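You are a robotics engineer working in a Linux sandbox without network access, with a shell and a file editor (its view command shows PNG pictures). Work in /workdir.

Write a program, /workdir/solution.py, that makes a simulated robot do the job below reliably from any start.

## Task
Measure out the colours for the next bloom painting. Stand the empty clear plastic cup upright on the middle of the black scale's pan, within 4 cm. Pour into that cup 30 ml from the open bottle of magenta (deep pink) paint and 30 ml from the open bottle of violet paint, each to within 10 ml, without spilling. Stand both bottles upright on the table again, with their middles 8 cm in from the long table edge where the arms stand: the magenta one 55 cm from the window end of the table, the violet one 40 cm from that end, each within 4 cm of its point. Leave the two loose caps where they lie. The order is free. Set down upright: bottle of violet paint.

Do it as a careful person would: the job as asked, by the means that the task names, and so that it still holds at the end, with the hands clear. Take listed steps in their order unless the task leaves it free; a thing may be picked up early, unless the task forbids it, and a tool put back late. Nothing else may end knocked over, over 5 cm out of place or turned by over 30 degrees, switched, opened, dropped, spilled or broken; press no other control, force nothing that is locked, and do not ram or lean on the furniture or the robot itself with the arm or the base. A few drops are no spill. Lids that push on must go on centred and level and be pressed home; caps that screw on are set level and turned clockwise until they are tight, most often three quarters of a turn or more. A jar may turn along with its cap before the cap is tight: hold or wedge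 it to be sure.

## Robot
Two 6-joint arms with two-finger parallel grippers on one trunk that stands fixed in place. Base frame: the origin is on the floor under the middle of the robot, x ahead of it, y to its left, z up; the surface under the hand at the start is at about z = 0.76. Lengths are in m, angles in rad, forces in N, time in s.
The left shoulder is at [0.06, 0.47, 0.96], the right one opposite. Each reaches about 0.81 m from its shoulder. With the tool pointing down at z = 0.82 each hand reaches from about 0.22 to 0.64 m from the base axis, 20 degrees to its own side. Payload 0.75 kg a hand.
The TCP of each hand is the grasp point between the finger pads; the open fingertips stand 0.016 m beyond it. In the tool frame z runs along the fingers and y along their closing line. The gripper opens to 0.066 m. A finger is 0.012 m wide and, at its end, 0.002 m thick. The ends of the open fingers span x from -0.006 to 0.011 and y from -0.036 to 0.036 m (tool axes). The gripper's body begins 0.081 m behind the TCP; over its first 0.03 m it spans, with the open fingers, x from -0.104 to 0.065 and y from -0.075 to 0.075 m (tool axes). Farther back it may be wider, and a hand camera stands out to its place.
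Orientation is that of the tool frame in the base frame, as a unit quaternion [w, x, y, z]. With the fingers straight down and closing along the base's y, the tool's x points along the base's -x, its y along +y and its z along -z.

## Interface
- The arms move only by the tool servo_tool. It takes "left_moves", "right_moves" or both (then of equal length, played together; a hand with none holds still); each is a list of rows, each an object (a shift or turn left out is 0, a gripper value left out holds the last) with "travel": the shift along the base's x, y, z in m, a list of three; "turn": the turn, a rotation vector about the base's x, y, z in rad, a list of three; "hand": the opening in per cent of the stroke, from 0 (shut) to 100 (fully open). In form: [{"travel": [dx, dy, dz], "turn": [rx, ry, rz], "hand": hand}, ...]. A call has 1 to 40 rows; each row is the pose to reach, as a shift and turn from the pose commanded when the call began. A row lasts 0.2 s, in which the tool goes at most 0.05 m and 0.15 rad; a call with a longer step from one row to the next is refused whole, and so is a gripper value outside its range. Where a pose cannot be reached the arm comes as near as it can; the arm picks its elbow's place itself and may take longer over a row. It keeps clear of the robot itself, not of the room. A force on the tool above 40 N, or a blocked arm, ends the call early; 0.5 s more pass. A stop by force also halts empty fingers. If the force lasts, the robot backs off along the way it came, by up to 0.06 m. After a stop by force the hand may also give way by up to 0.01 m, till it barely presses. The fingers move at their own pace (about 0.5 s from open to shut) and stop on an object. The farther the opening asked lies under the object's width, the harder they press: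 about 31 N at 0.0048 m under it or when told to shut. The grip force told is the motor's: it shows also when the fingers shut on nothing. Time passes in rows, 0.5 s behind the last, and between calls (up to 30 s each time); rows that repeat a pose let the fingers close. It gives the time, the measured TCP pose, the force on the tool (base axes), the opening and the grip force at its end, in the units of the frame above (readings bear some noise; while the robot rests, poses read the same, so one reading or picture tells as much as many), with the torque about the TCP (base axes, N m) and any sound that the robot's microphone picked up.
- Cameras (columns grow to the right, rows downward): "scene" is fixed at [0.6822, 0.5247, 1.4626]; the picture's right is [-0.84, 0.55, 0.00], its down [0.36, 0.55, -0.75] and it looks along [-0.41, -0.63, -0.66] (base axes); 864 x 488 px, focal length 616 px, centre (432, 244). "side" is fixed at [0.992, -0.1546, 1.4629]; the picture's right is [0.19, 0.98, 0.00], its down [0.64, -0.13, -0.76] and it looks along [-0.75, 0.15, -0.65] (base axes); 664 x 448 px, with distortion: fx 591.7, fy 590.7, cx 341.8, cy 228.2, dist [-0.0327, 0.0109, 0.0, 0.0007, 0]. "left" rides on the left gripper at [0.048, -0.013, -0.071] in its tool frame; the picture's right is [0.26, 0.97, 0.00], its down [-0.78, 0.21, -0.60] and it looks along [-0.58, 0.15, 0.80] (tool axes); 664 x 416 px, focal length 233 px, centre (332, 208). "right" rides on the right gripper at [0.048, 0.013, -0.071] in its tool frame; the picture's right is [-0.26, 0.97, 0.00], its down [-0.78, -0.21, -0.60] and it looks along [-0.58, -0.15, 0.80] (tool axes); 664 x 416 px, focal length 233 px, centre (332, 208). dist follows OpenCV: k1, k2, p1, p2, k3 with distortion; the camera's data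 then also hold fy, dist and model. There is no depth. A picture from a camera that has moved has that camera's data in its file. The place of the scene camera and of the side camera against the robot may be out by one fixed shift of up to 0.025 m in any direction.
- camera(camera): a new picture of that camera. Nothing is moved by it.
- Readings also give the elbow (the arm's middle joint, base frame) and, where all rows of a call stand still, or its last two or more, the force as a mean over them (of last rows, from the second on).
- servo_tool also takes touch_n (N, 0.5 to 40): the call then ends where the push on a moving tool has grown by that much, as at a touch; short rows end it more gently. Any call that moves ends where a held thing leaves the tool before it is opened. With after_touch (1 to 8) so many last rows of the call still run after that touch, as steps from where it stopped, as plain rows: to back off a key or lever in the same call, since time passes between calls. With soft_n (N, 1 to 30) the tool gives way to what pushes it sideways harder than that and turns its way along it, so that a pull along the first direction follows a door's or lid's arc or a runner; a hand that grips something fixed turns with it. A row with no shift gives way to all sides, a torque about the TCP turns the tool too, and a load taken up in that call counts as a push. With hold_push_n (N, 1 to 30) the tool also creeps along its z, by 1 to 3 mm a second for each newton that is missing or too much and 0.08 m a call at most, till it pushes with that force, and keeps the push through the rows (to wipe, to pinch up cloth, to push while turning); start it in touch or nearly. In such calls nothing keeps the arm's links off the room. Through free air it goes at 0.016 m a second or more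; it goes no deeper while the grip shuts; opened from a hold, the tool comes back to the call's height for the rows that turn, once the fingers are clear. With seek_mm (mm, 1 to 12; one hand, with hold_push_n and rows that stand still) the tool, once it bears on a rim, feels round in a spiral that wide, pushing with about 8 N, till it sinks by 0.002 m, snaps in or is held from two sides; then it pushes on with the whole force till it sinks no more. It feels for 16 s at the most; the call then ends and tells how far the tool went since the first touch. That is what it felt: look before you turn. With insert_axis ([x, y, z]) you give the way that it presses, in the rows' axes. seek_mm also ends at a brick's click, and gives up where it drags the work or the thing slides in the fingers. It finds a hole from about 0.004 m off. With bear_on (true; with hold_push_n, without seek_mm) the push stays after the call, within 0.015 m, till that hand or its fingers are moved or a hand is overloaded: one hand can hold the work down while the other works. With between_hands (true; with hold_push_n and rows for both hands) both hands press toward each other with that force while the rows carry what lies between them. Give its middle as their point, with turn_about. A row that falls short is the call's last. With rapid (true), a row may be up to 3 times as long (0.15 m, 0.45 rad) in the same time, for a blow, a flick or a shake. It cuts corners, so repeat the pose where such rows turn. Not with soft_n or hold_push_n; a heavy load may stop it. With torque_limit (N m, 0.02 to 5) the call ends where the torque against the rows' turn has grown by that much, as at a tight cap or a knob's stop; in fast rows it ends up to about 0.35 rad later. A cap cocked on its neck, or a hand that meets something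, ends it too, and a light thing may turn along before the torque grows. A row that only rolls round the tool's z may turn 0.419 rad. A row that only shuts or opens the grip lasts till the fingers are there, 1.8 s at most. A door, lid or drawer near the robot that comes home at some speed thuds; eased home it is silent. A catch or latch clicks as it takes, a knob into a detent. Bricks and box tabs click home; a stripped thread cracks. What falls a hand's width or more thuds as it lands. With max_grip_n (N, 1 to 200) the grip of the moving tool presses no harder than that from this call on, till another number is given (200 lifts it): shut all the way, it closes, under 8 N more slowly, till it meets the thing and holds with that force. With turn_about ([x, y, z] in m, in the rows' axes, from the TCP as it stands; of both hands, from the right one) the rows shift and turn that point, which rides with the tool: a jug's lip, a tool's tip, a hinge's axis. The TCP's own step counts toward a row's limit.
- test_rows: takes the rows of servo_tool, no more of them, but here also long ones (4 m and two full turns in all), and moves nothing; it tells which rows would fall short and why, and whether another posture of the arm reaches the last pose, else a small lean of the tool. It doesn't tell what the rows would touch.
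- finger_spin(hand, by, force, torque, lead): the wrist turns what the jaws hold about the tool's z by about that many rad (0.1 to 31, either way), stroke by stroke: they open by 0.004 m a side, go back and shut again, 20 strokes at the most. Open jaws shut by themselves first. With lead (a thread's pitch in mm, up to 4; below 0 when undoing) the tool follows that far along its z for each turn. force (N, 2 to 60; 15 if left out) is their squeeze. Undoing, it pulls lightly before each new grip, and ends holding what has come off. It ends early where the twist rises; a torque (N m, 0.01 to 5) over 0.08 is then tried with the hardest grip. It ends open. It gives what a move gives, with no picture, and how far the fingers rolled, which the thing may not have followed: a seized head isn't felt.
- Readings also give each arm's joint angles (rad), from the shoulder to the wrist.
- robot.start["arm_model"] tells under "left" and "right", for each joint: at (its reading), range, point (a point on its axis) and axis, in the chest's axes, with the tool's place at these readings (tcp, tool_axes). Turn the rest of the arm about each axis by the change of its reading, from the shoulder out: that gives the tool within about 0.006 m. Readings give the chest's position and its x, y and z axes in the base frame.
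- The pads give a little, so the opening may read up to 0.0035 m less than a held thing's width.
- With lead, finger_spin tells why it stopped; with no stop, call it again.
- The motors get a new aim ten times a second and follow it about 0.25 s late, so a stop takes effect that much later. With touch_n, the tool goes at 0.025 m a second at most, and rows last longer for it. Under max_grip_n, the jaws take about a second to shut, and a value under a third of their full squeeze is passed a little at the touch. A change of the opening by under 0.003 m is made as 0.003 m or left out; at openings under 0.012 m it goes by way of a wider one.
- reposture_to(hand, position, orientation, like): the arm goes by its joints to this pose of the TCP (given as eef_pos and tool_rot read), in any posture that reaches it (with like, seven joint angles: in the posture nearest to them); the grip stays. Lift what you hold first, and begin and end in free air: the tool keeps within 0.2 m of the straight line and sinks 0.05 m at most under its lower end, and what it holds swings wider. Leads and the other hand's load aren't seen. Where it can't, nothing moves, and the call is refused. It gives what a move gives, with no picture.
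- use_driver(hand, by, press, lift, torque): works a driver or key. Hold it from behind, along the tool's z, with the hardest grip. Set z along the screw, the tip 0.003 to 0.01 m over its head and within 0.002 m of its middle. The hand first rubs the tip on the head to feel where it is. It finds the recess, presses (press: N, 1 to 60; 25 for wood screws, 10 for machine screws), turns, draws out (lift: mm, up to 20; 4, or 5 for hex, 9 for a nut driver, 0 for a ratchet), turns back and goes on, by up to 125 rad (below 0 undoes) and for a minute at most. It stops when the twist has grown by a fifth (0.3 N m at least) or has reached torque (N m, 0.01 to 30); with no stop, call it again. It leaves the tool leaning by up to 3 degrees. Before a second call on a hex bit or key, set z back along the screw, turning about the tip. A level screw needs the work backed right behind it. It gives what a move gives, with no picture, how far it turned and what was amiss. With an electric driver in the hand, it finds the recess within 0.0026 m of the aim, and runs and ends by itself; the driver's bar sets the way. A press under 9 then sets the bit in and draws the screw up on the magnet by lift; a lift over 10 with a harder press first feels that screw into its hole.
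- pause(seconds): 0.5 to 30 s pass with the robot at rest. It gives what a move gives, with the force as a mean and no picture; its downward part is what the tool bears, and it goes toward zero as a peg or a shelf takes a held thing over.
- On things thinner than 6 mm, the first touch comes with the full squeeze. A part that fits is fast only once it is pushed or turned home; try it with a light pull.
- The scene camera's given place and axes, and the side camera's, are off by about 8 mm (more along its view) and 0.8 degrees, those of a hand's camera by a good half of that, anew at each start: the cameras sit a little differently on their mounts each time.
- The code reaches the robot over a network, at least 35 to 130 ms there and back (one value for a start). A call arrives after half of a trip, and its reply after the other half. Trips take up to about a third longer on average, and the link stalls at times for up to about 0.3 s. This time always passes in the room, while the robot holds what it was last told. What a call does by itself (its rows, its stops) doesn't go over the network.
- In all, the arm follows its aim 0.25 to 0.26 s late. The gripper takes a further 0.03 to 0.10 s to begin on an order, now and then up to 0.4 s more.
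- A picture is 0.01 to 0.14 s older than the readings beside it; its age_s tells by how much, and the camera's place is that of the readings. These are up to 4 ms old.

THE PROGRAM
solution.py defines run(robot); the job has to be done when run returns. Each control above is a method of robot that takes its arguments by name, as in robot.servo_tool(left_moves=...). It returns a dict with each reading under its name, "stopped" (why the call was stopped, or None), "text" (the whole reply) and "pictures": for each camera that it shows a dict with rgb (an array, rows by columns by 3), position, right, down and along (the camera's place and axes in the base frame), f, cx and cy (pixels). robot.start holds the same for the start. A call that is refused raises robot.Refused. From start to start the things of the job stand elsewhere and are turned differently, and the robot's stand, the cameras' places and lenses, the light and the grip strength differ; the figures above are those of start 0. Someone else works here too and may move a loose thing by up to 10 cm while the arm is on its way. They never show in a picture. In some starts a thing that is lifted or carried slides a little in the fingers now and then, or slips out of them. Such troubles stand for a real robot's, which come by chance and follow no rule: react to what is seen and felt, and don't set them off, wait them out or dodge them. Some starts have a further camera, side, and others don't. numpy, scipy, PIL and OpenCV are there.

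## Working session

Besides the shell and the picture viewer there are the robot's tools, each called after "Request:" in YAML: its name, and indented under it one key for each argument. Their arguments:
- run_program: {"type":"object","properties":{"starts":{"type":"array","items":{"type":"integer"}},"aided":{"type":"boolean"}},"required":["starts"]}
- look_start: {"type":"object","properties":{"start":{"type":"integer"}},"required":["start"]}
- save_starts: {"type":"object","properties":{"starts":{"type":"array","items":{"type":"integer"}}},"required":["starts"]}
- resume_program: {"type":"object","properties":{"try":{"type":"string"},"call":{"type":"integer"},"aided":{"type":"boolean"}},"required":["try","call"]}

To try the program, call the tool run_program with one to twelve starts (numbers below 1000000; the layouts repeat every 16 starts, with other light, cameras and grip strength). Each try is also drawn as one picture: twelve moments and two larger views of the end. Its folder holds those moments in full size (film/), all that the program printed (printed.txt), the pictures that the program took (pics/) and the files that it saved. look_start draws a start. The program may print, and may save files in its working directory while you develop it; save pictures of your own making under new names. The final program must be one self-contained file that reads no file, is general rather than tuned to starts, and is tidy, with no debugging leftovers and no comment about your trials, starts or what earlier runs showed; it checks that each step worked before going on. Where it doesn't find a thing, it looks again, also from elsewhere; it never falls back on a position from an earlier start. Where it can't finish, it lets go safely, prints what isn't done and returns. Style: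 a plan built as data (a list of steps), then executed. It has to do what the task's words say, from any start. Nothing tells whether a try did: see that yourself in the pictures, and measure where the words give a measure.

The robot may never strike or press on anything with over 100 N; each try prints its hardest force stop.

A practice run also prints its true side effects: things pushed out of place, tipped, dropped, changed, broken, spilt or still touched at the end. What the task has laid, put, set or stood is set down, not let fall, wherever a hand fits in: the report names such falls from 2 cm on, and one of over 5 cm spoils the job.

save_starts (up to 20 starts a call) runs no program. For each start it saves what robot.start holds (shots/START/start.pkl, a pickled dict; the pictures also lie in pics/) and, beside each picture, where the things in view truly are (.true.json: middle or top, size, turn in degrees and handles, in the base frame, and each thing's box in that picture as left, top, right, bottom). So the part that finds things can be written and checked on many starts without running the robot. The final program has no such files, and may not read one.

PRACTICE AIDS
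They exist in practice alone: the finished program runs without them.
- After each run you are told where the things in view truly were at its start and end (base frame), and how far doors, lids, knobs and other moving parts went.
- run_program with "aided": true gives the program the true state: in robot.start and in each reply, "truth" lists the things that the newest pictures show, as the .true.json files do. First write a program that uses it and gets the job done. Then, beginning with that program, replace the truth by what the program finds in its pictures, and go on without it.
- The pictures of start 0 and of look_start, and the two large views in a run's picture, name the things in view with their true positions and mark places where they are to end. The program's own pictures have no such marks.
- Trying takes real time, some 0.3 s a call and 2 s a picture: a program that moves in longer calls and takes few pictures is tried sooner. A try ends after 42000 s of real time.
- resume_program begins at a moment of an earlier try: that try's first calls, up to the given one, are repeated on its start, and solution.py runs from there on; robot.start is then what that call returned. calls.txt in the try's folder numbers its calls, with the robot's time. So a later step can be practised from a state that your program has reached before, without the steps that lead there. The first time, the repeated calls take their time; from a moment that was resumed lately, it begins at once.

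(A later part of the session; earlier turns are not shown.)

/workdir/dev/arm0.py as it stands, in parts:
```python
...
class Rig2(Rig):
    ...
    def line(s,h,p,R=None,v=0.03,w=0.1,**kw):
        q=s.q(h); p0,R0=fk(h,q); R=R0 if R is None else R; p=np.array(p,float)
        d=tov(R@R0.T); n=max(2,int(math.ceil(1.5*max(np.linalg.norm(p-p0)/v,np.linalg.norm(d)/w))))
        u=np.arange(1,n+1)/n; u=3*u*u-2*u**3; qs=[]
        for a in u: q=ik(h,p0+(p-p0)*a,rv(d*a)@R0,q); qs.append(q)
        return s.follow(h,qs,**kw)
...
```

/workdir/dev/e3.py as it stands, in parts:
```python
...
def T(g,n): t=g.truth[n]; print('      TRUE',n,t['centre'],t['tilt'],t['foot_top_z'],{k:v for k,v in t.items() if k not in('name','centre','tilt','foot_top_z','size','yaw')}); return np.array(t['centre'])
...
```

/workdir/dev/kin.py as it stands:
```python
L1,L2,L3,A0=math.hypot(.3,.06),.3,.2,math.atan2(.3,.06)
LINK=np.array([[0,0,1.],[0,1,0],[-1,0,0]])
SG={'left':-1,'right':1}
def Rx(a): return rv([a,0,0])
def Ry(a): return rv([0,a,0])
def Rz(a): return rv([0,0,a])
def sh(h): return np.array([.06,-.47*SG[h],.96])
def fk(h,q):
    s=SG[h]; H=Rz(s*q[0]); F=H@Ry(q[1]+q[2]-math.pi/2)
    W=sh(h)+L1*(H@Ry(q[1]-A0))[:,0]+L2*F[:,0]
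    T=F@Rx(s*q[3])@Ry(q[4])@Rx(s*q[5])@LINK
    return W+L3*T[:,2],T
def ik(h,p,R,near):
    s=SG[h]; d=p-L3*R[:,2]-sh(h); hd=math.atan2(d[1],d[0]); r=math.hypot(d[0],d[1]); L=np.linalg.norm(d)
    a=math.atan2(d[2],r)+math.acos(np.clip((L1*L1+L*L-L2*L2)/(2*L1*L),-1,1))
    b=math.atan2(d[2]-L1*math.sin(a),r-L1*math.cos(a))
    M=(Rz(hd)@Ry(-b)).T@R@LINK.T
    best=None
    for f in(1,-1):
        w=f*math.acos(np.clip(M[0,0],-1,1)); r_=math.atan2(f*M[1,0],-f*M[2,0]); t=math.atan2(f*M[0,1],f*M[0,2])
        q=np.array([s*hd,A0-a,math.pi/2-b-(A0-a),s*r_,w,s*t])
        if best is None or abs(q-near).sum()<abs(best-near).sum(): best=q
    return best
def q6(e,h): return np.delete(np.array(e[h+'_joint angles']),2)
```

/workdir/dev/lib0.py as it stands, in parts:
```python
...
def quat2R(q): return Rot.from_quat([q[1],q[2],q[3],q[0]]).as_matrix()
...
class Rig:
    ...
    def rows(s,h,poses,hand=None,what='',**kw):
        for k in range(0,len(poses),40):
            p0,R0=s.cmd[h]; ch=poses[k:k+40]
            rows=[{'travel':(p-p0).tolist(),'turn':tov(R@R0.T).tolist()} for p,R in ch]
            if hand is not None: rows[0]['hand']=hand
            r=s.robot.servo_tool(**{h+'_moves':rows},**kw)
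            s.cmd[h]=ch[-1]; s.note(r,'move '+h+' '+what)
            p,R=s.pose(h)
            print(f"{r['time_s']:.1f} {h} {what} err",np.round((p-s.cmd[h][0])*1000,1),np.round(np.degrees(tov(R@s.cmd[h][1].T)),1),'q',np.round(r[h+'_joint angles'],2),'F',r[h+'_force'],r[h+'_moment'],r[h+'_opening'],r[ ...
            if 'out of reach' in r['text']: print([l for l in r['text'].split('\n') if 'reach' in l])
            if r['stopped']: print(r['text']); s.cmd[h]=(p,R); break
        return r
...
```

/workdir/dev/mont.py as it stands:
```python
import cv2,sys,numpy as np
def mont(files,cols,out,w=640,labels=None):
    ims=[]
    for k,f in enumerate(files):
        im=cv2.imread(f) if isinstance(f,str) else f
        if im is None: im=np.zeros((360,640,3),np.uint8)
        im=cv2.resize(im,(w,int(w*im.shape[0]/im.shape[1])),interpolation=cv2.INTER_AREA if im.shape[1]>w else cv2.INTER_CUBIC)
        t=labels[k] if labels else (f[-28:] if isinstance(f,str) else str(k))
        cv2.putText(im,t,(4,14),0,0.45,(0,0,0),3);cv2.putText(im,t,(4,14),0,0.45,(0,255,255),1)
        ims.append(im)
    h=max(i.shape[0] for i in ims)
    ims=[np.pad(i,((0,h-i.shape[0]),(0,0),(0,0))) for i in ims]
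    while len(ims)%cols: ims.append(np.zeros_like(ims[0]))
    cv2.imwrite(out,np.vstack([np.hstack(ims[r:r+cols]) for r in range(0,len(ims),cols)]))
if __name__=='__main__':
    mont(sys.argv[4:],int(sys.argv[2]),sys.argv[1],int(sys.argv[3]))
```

View /workdir/dev/m1.png

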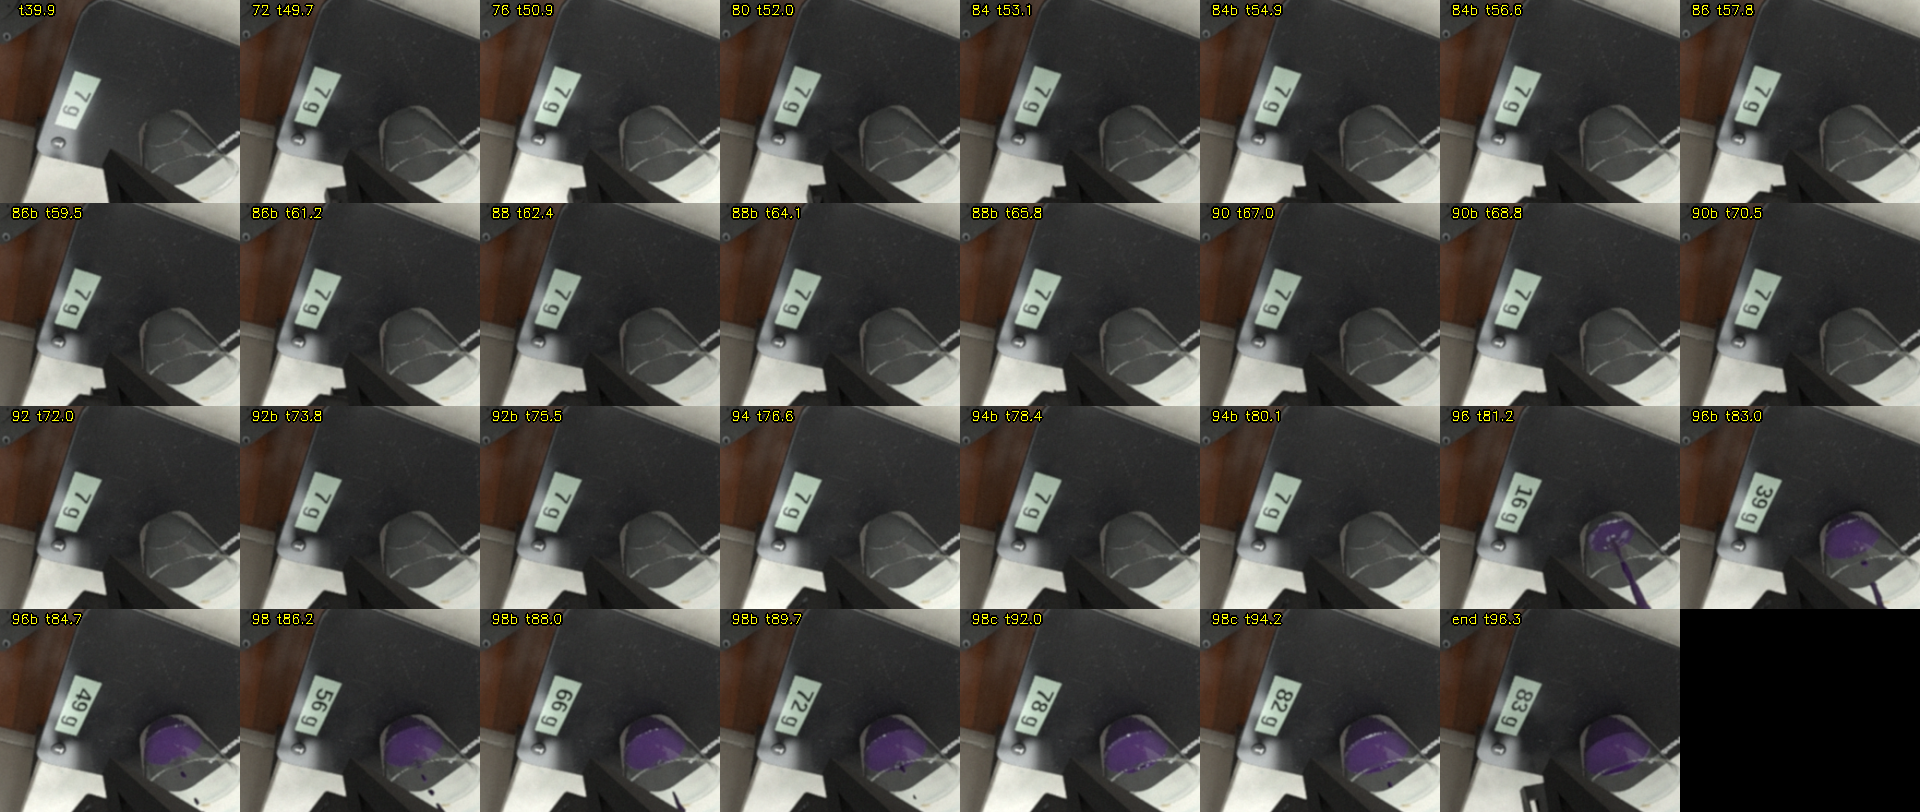

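View /workdir/dev/m2.png

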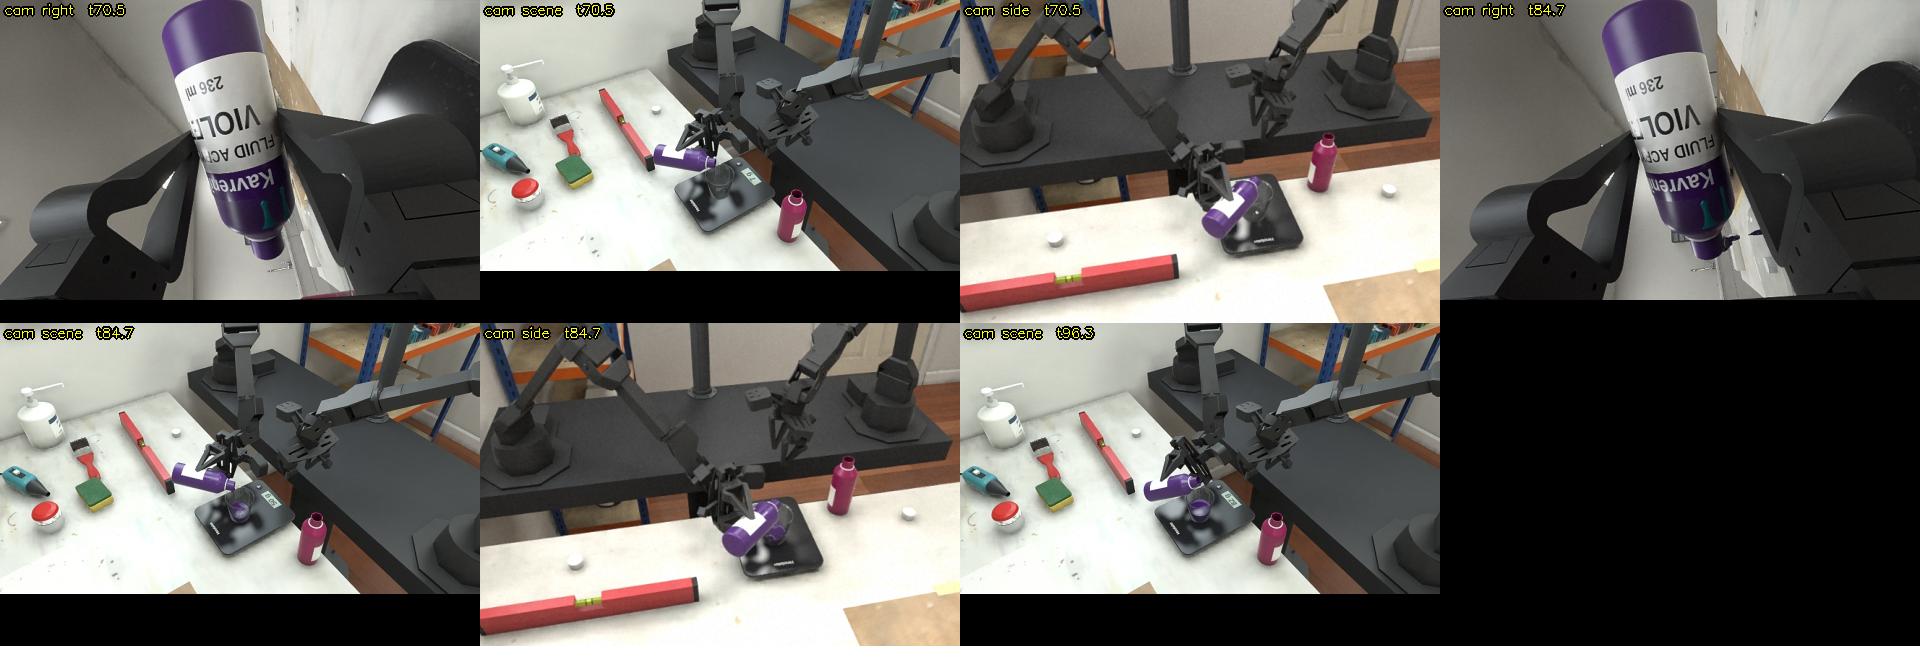

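View /workdir/runs/006_start0/film.png

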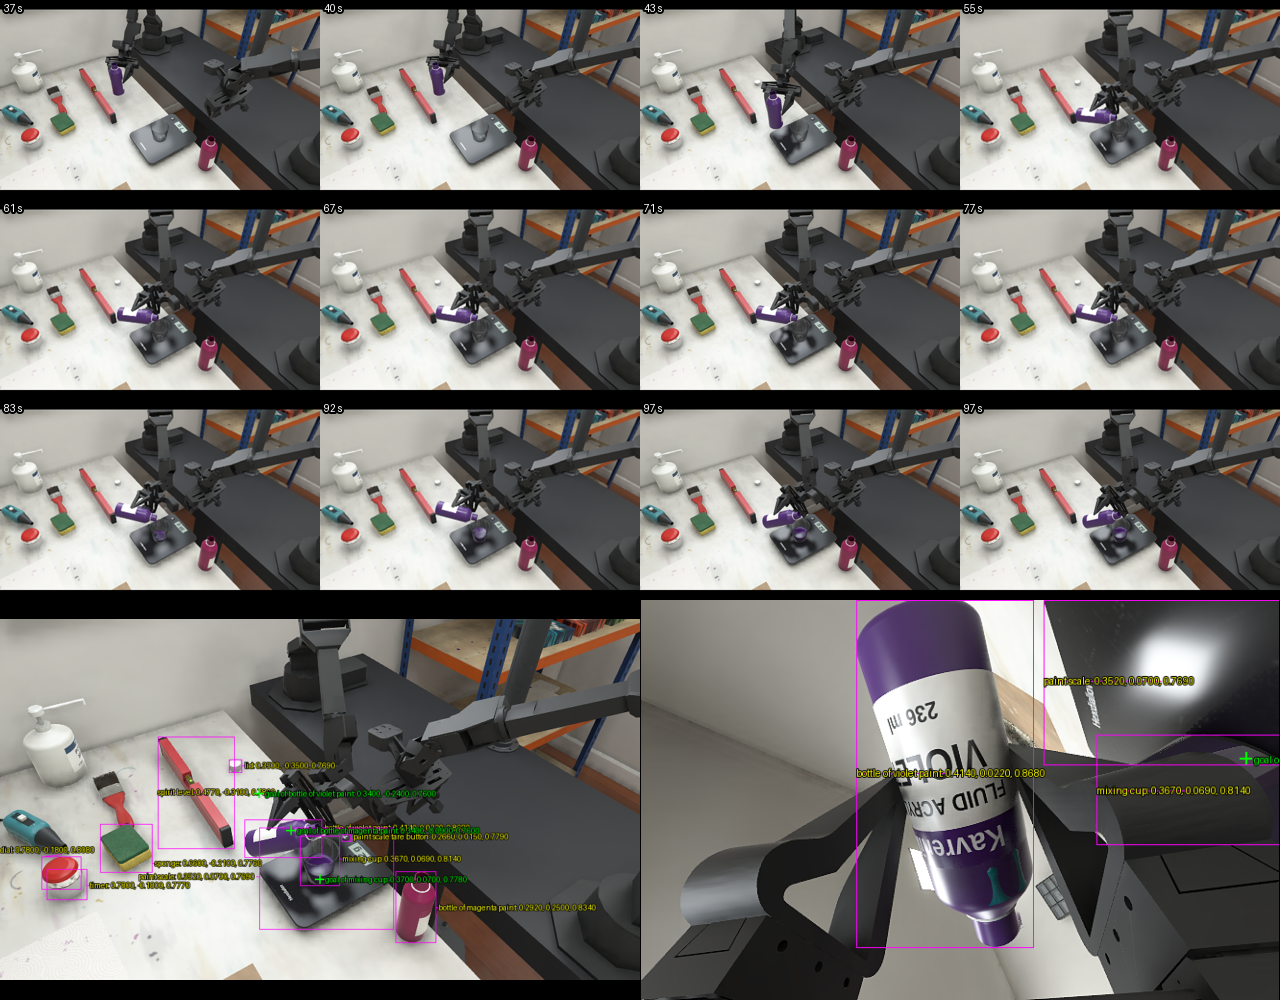

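```bash
cd /workdir
python3 dev/mont.py dev/m1.png 3 664 shots/{1,2,4,5,8,12,16,19}/pics/000_right.png shots/19/pics/000_scene.png
```

```text
(no output)
```

View /workdir/dev/m1.png

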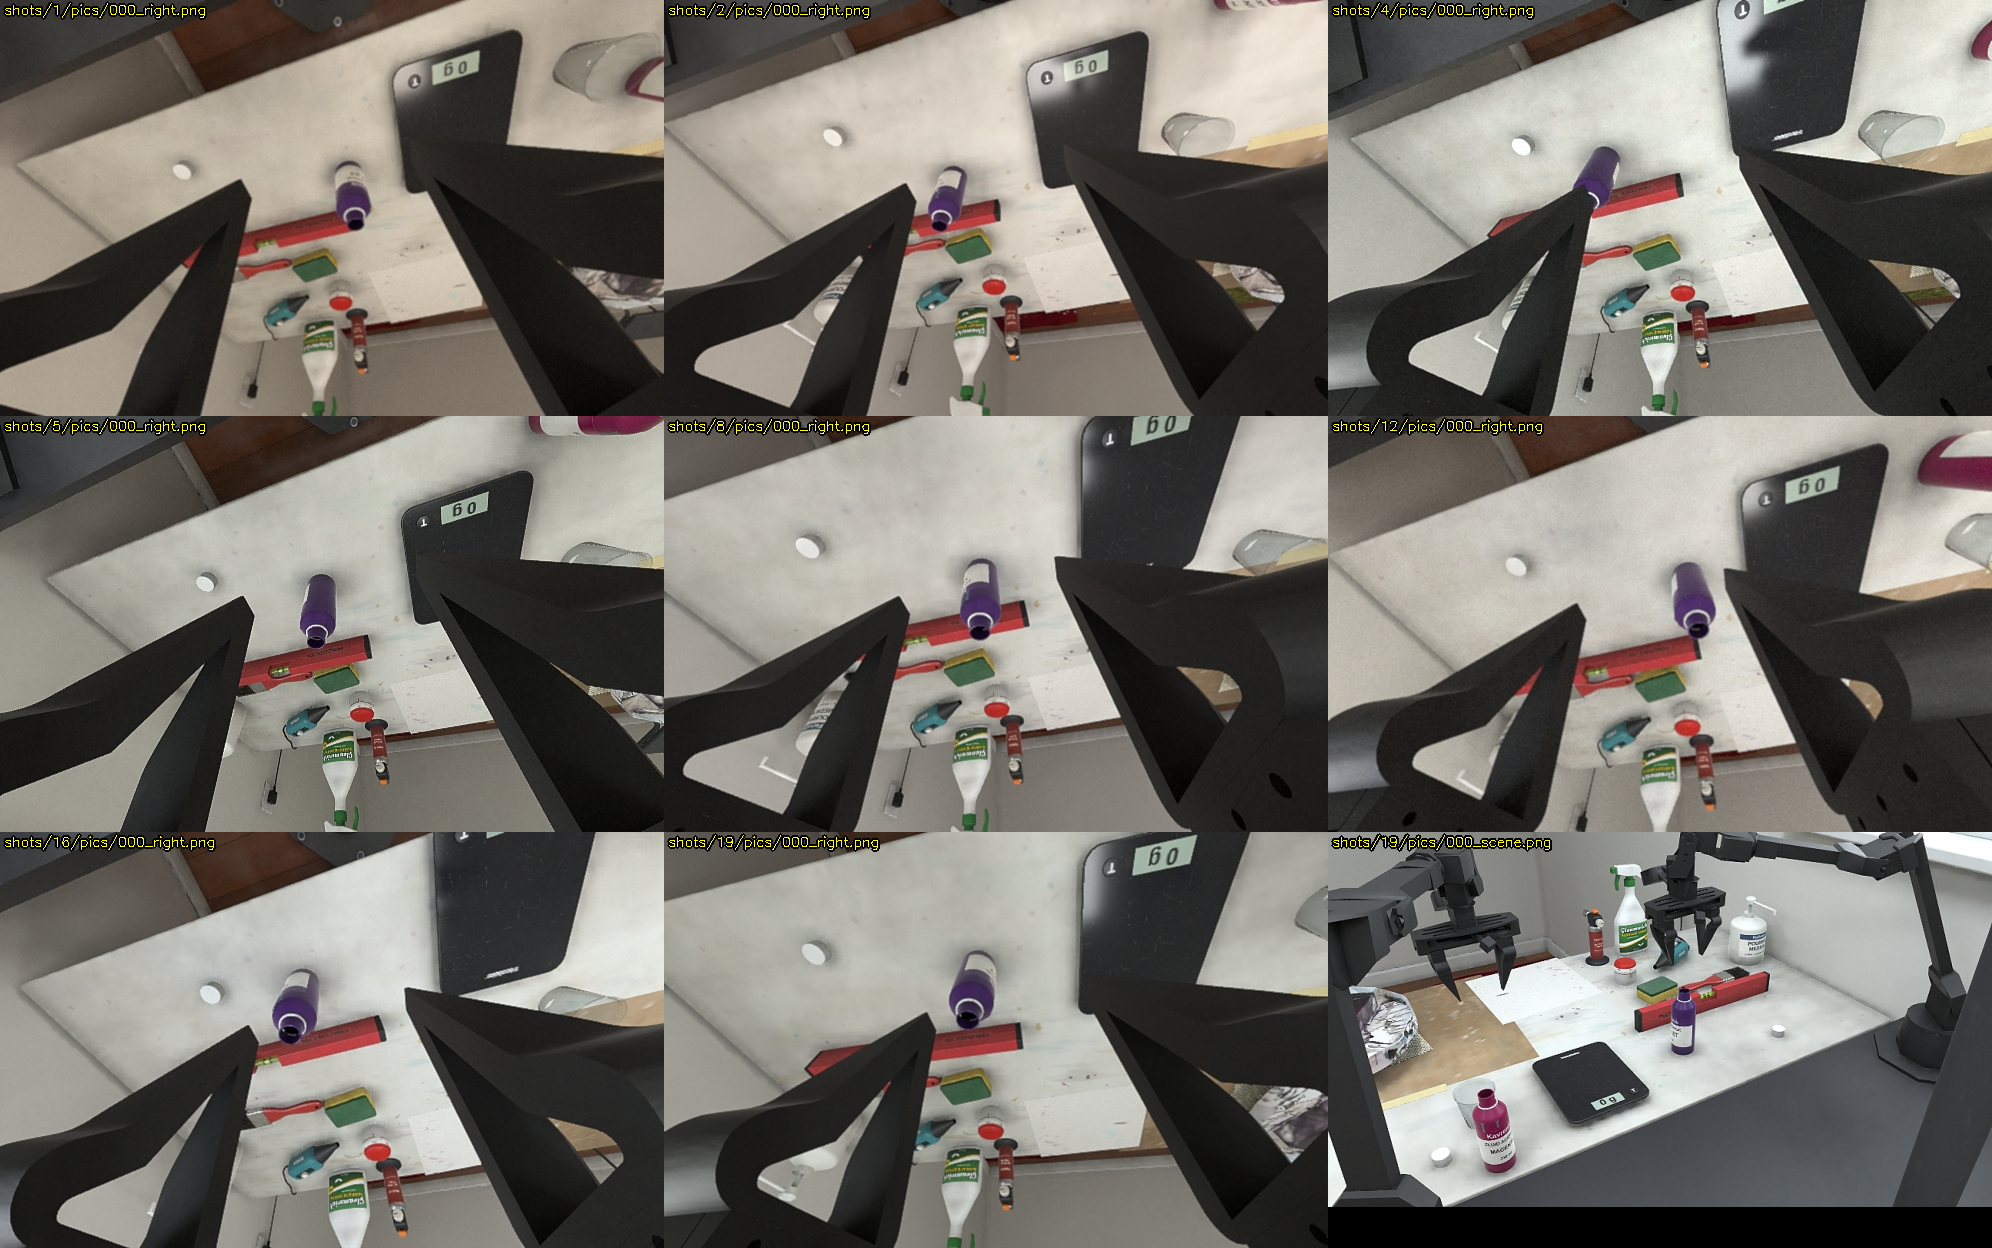

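Request:
save_starts:
  starts: [20,21,22,23,24,25,26,27,28,29,30,31,32,33,34,35,36,37,38,39]

```text
shots/20: start.pkl, pics/000_scene.true.json, pics/000_right.true.json, pics/000_left.true.json, pics/000_side.true.json
shots/21: start.pkl, pics/000_scene.true.json, pics/000_right.true.json, pics/000_left.true.json, pics/000_side.true.json
shots/22: start.pkl, pics/000_scene.true.json, pics/000_right.true.json, pics/000_left.true.json, pics/000_side.true.json
shots/23: start.pkl, pics/000_scene.true.json, pics/000_right.true.json, pics/000_left.true.json, pics/000_side.true.json
shots/24: start.pkl, pics/000_scene.true.json, pics/000_right.true.json, pics/000_left.true.json, pics/000_side.true.json
shots/25: start.pkl, pics/000_scene.true.json, pics/000_right.true.json, pics/000_left.true.json, pics/000_side.true.json
shots/26: start.pkl, pics/000_scene.true.json, pics/000_right.true.json, pics/000_left.true.json, pics/000_side.true.json
shots/27: start.pkl, pics/000_scene.true.json, pics/000_right.true.json, pics/000_left.true.json, pics/000_side.true.json
shots/28: start.pkl, pics/000_scene.true.json, pics/000_right.true.json, pics/000_left.true.json, pics/000_side.true.json
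shots/29: start.pkl, pics/000_scene.true.json, pics/000_right.true.json, pics/000_left.true.json, pics/000_side.true.json
shots/30: start.pkl, pics/000_scene.true.json, pics/000_right.true.json, pics/000_left.true.json, pics/000_side.true.json
shots/31: start.pkl, pics/000_scene.true.json, pics/000_right.true.json, pics/000_left.true.json, pics/000_side.true.json
shots/32: start.pkl, pics/000_scene.true.json, pics/000_right.true.json, pics/000_left.true.json, pics/000_side.true.json
shots/33: start.pkl, pics/000_scene.true.json, pics/000_right.true.json, pics/000_left.true.json, pics/000_side.true.json
shots/34: start.pkl, pics/000_scene.true.json, pics/000_right.true.json, pics/000_left.true.json, pics/000_side.true.json
shots/35: start.pkl, pics/000_scene.true.json, pics/000_right.true.json, pics/000_left.true.json, pics/000_side.true.json
shots/36: start.pkl, pics/000_scene.true.json, pics/000_right.true.json, pics/000_left.true.json, pics/000_side.true.json
shots/37: start.pkl, pics/000_scene.true.json, pics/000_right.true.json, pics/000_left.true.json, pics/000_side.true.json
shots/38: start.pkl, pics/000_scene.true.json, pics/000_right.true.json, pics/000_left.true.json, pics/000_side.true.json
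shots/39: start.pkl, pics/000_scene.true.json, pics/000_right.true.json, pics/000_left.true.json, pics/000_side.true.json
```

```bash
cd /workdir; python3 - <<'E'
exec(open('dev/lib0.py').read())
np.set_printoptions(suppress=True,linewidth=200)
for i in range(40):
    s=pickle.load(open(f'shots/{i}/start.pkl','rb'))
    out=[]
    for h in('left','right'):
        p=np.array(s[h+'_eef_pos']);R=quat2R(s[h+'_tool_rot']);c=s['pictures'][h]
        out.append(f"{(R.T@(c['position']-p)*1e3).round()} {(R.T@c['along']).round(2)} {(R.T@c['right']).round(2)}")
    print(i,out[0],'|',out[1][:17],'side' in s['pictures'],s['pictures']['scene']['position'].round(2),s['left_opening'])
E
```

```text
0 [ 49. -13. -71.] [-0.58  0.15  0.8 ] [0.26 0.97 0.  ] | [ 49.  13. -70.]  True [0.68 0.52 1.46] 0.066
1 [ 47. -12. -70.] [-0.58  0.15  0.8 ] [ 0.26  0.97 -0.  ] | [ 47.  13. -71.]  True [ 0.8  -0.41  1.58] 0.066
2 [ 48. -11. -71.] [-0.58  0.15  0.8 ] [ 0.26  0.97 -0.  ] | [ 48.  14. -70.]  True [0.75 0.52 1.38] 0.0661
3 [ 48. -12. -71.] [-0.58  0.15  0.8 ] [0.26 0.97 0.  ] | [ 47.  13. -71.]  True [ 0.79 -0.44  1.55] 0.066
4 [ 47. -12. -71.] [-0.58  0.15  0.8 ] [0.26 0.97 0.  ] | [ 47.  13. -71.]  True [ 0.84 -0.31  1.56] 0.066
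5 [ 47. -12. -71.] [-0.58  0.15  0.8 ] [ 0.26  0.97 -0.  ] | [ 48.  13. -70.]  True [ 0.55 -0.57  1.58] 0.066
6 [ 46. -13. -67.] [-0.58  0.15  0.8 ] [ 0.25  0.97 -0.  ] | [ 49.  13. -70.]  True [0.81 0.28 1.61] 0.0659
7 [ 48. -12. -71.] [-0.58  0.15  0.8 ] [ 0.26  0.97 -0.  ] | [ 47.  13. -70.]  True [ 0.86 -0.47  1.48] 0.0659
8 [ 49. -13. -71.] [-0.58  0.15  0.8 ] [0.26 0.97 0.  ] | [ 49.  13. -70.]  True [0.68 0.66 1.38] 0.066
9 [ 47. -12. -71.] [-0.58  0.15  0.8 ] [0.26 0.97 0.  ] | [ 47.  12. -71.]  True [ 0.9  -0.47  1.42] 0.0659
10 [ 48. -12. -70.] [-0.58  0.15  0.8 ] [ 0.25  0.97 -0.  ] | [ 48.  14. -71.]  True [ 0.89 -0.17  1.62] 0.066
11 [ 49. -13. -71.] [-0.58  0.15  0.8 ] [0.26 0.97 0.  ] | [ 49.  13. -71.]  True [ 0.89 -0.08  1.63] 0.066
12 [ 48. -13. -71.] [-0.58  0.15  0.8 ] [0.25 0.97 0.  ] | [ 49.  12. -71.]  True [ 0.61 -0.55  1.58] 0.0661
13 [ 48. -14. -71.] [-0.58  0.15  0.8 ] [0.26 0.97 0.  ] | [ 49.  12. -71.]  True [ 1.18 -0.4   1.74] 0.0661
14 [ 48. -12. -71.] [-0.58  0.15  0.8 ] [ 0.26  0.97 -0.  ] | [ 48.  14. -71.]  True [ 0.91 -0.46  1.44] 0.0659
15 [ 47. -13. -71.] [-0.58  0.15  0.8 ] [ 0.26  0.97 -0.  ] | [ 48.  12. -71.]  True [0.73 0.85 1.73] 0.0661
16 [ 49. -12. -70.] [-0.58  0.15  0.8 ] [ 0.25  0.97 -0.  ] | [ 49.  14. -70.]  True [ 0.88 -0.04  1.59] 0.066
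17 [ 48. -14. -71.] [-0.58  0.15  0.8 ] [0.26 0.97 0.  ] | [ 49.  12. -70.]  True [ 1.17 -0.25  1.82] 0.0659
18 [ 47. -14. -71.] [-0.58  0.15  0.8 ] [ 0.26  0.97 -0.  ] | [ 47.  11. -69.]  True [ 0.82 -0.39  1.5 ] 0.066
19 [ 49. -12. -71.] [-0.58  0.15  0.8 ] [ 0.26  0.97 -0.  ] | [ 49.  14. -70.]  True [-0.36  0.39  1.4 ] 0.0659
20 [ 47. -13. -71.] [-0.58  0.15  0.8 ] [0.26 0.97 0.  ] | [ 47.  12. -70.]  True [ 0.99 -0.04  1.96] 0.0661
21 [ 48. -12. -71.] [-0.58  0.15  0.8 ] [0.26 0.97 0.  ] | [ 48.  13. -70.]  True [ 1.05 -0.16  1.37] 0.066
22 [ 48. -14. -71.] [-0.58  0.15  0.8 ] [ 0.25  0.97 -0.  ] | [ 49.  12. -70.]  True [0.96 0.09 1.52] 0.066
23 [ 47. -14. -71.] [-0.58  0.15  0.8 ] [ 0.25  0.97 -0.  ] | [ 48.  12. -70.]  True [ 0.93 -0.04  1.62] 0.0661
24 [ 50. -13. -71.] [-0.58  0.15  0.8 ] [0.26 0.97 0.  ] | [ 49.  13. -71.]  True [0.73 0.47 1.56] 0.066
25 [ 48. -14. -71.] [-0.58  0.15  0.8 ] [0.26 0.97 0.  ] | [ 48.  12. -70.]  True [0.8  0.49 1.49] 0.0659
26 [ 47. -13. -71.] [-0.58  0.15  0.8 ] [0.25 0.97 0.  ] | [ 47.  12. -70.]  True [ 0.8  -0.43  1.56] 0.066
27 [ 49. -13. -71.] [-0.58  0.15  0.8 ] [ 0.26  0.97 -0.  ] | [ 49.  13. -71.]  True [0.97 0.44 1.38] 0.0659
28 [ 49. -12. -70.] [-0.58  0.15  0.8 ] [ 0.26  0.97 -0.  ] | [ 48.  14. -71.]  True [1.26 0.33 1.64] 0.0659
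29 [ 47. -12. -71.] [-0.58  0.15  0.8 ] [ 0.26  0.97 -0.  ] | [ 47.  12. -70.]  True [ 1.15 -0.4   1.78] 0.066
30 [ 47. -14. -71.] [-0.58  0.15  0.8 ] [ 0.26  0.97 -0.  ] | [ 48.  12. -71.]  True [ 0.91 -0.07  1.65] 0.066
31 [ 47. -13. -71.] [-0.58  0.15  0.8 ] [0.26 0.97 0.  ] | [ 47.  12. -71.]  True [1.03 0.66 1.71] 0.066
32 [ 49. -13. -71.] [-0.58  0.15  0.8 ] [0.25 0.97 0.  ] | [ 49.  13. -71.]  True [ 0.73 -0.45  1.57] 0.066
33 [ 48. -14. -71.] [-0.58  0.15  0.8 ] [ 0.26  0.97 -0.  ] | [ 49.  12. -71.]  True [ 0.9  -0.38  1.5 ] 0.0661
34 [ 49. -13. -70.] [-0.58  0.15  0.8 ] [0.26 0.97 0.  ] | [ 49.  13. -71.]  True [ 1.24 -0.5   2.15] 0.066
35 [ 47. -12. -71.] [-0.58  0.15  0.8 ] [0.25 0.97 0.  ] | [ 47.  13. -71.]  True [-0.28  0.34  1.53] 0.0659
36 [ 47. -13. -71.] [-0.58  0.15  0.8 ] [ 0.26  0.97 -0.  ] | [ 47.  12. -71.]  True [ 0.9  -0.28  1.5 ] 0.066
37 [ 47. -13. -71.] [-0.58  0.15  0.8 ] [ 0.26  0.97 -0.  ] | [ 48.  12. -70.]  True [0.71 0.44 1.55] 0.0659
38 [ 48. -12. -71.] [-0.58  0.15  0.8 ] [0.26 0.97 0.  ] | [ 48.  14. -71.]  True [ 0.96 -0.07  1.52] 0.066
39 [ 49. -13. -70.] [-0.58  0.15  0.8 ] [ 0.26  0.97 -0.  ] | [ 49.  14. -70.]  True [0.42 0.78 1.44] 0.066
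```

```bash
cd /workdir; python3 - <<'E'
import cv2,sys,numpy as np
sys.path.insert(0,'dev')
from mont import mont
ims=[];lab=[]
for i,h in [(0,'left'),(16,'right'),(8,'right'),(1,'right')]:
    im=cv2.imread(f'shots/{i}/pics/000_{h}.png')
    g=(255*(im/255.)**0.55).astype(np.uint8)
    c=cv2.resize(g[120:280,180:480],None,fx=3.2,fy=3.2,interpolation=cv2.INTER_CUBIC)
    for u in range(180,480,20): cv2.putText(c,str(u),(int((u-180+.5)*3.2)-10,505),0,.35,(0,255,255),1); cv2.line(c,(int((u-180+.5)*3.2),490),(int((u-180+.5)*3.2),497),(0,255,255))
    for v in range(120,280,20): cv2.putText(c,str(v),(8,int((v-120+.5)*3.2)+3),0,.35,(0,255,255),1); cv2.line(c,(0,int((v-120+.5)*3.2)),(7,int((v-120+.5)*3.2)),(0,255,255))
    ims.append(c);lab.append(f'{i}{h}')
mont(ims,2,'dev/m1.png',960,lab)
E
```

```text
(no output)
```

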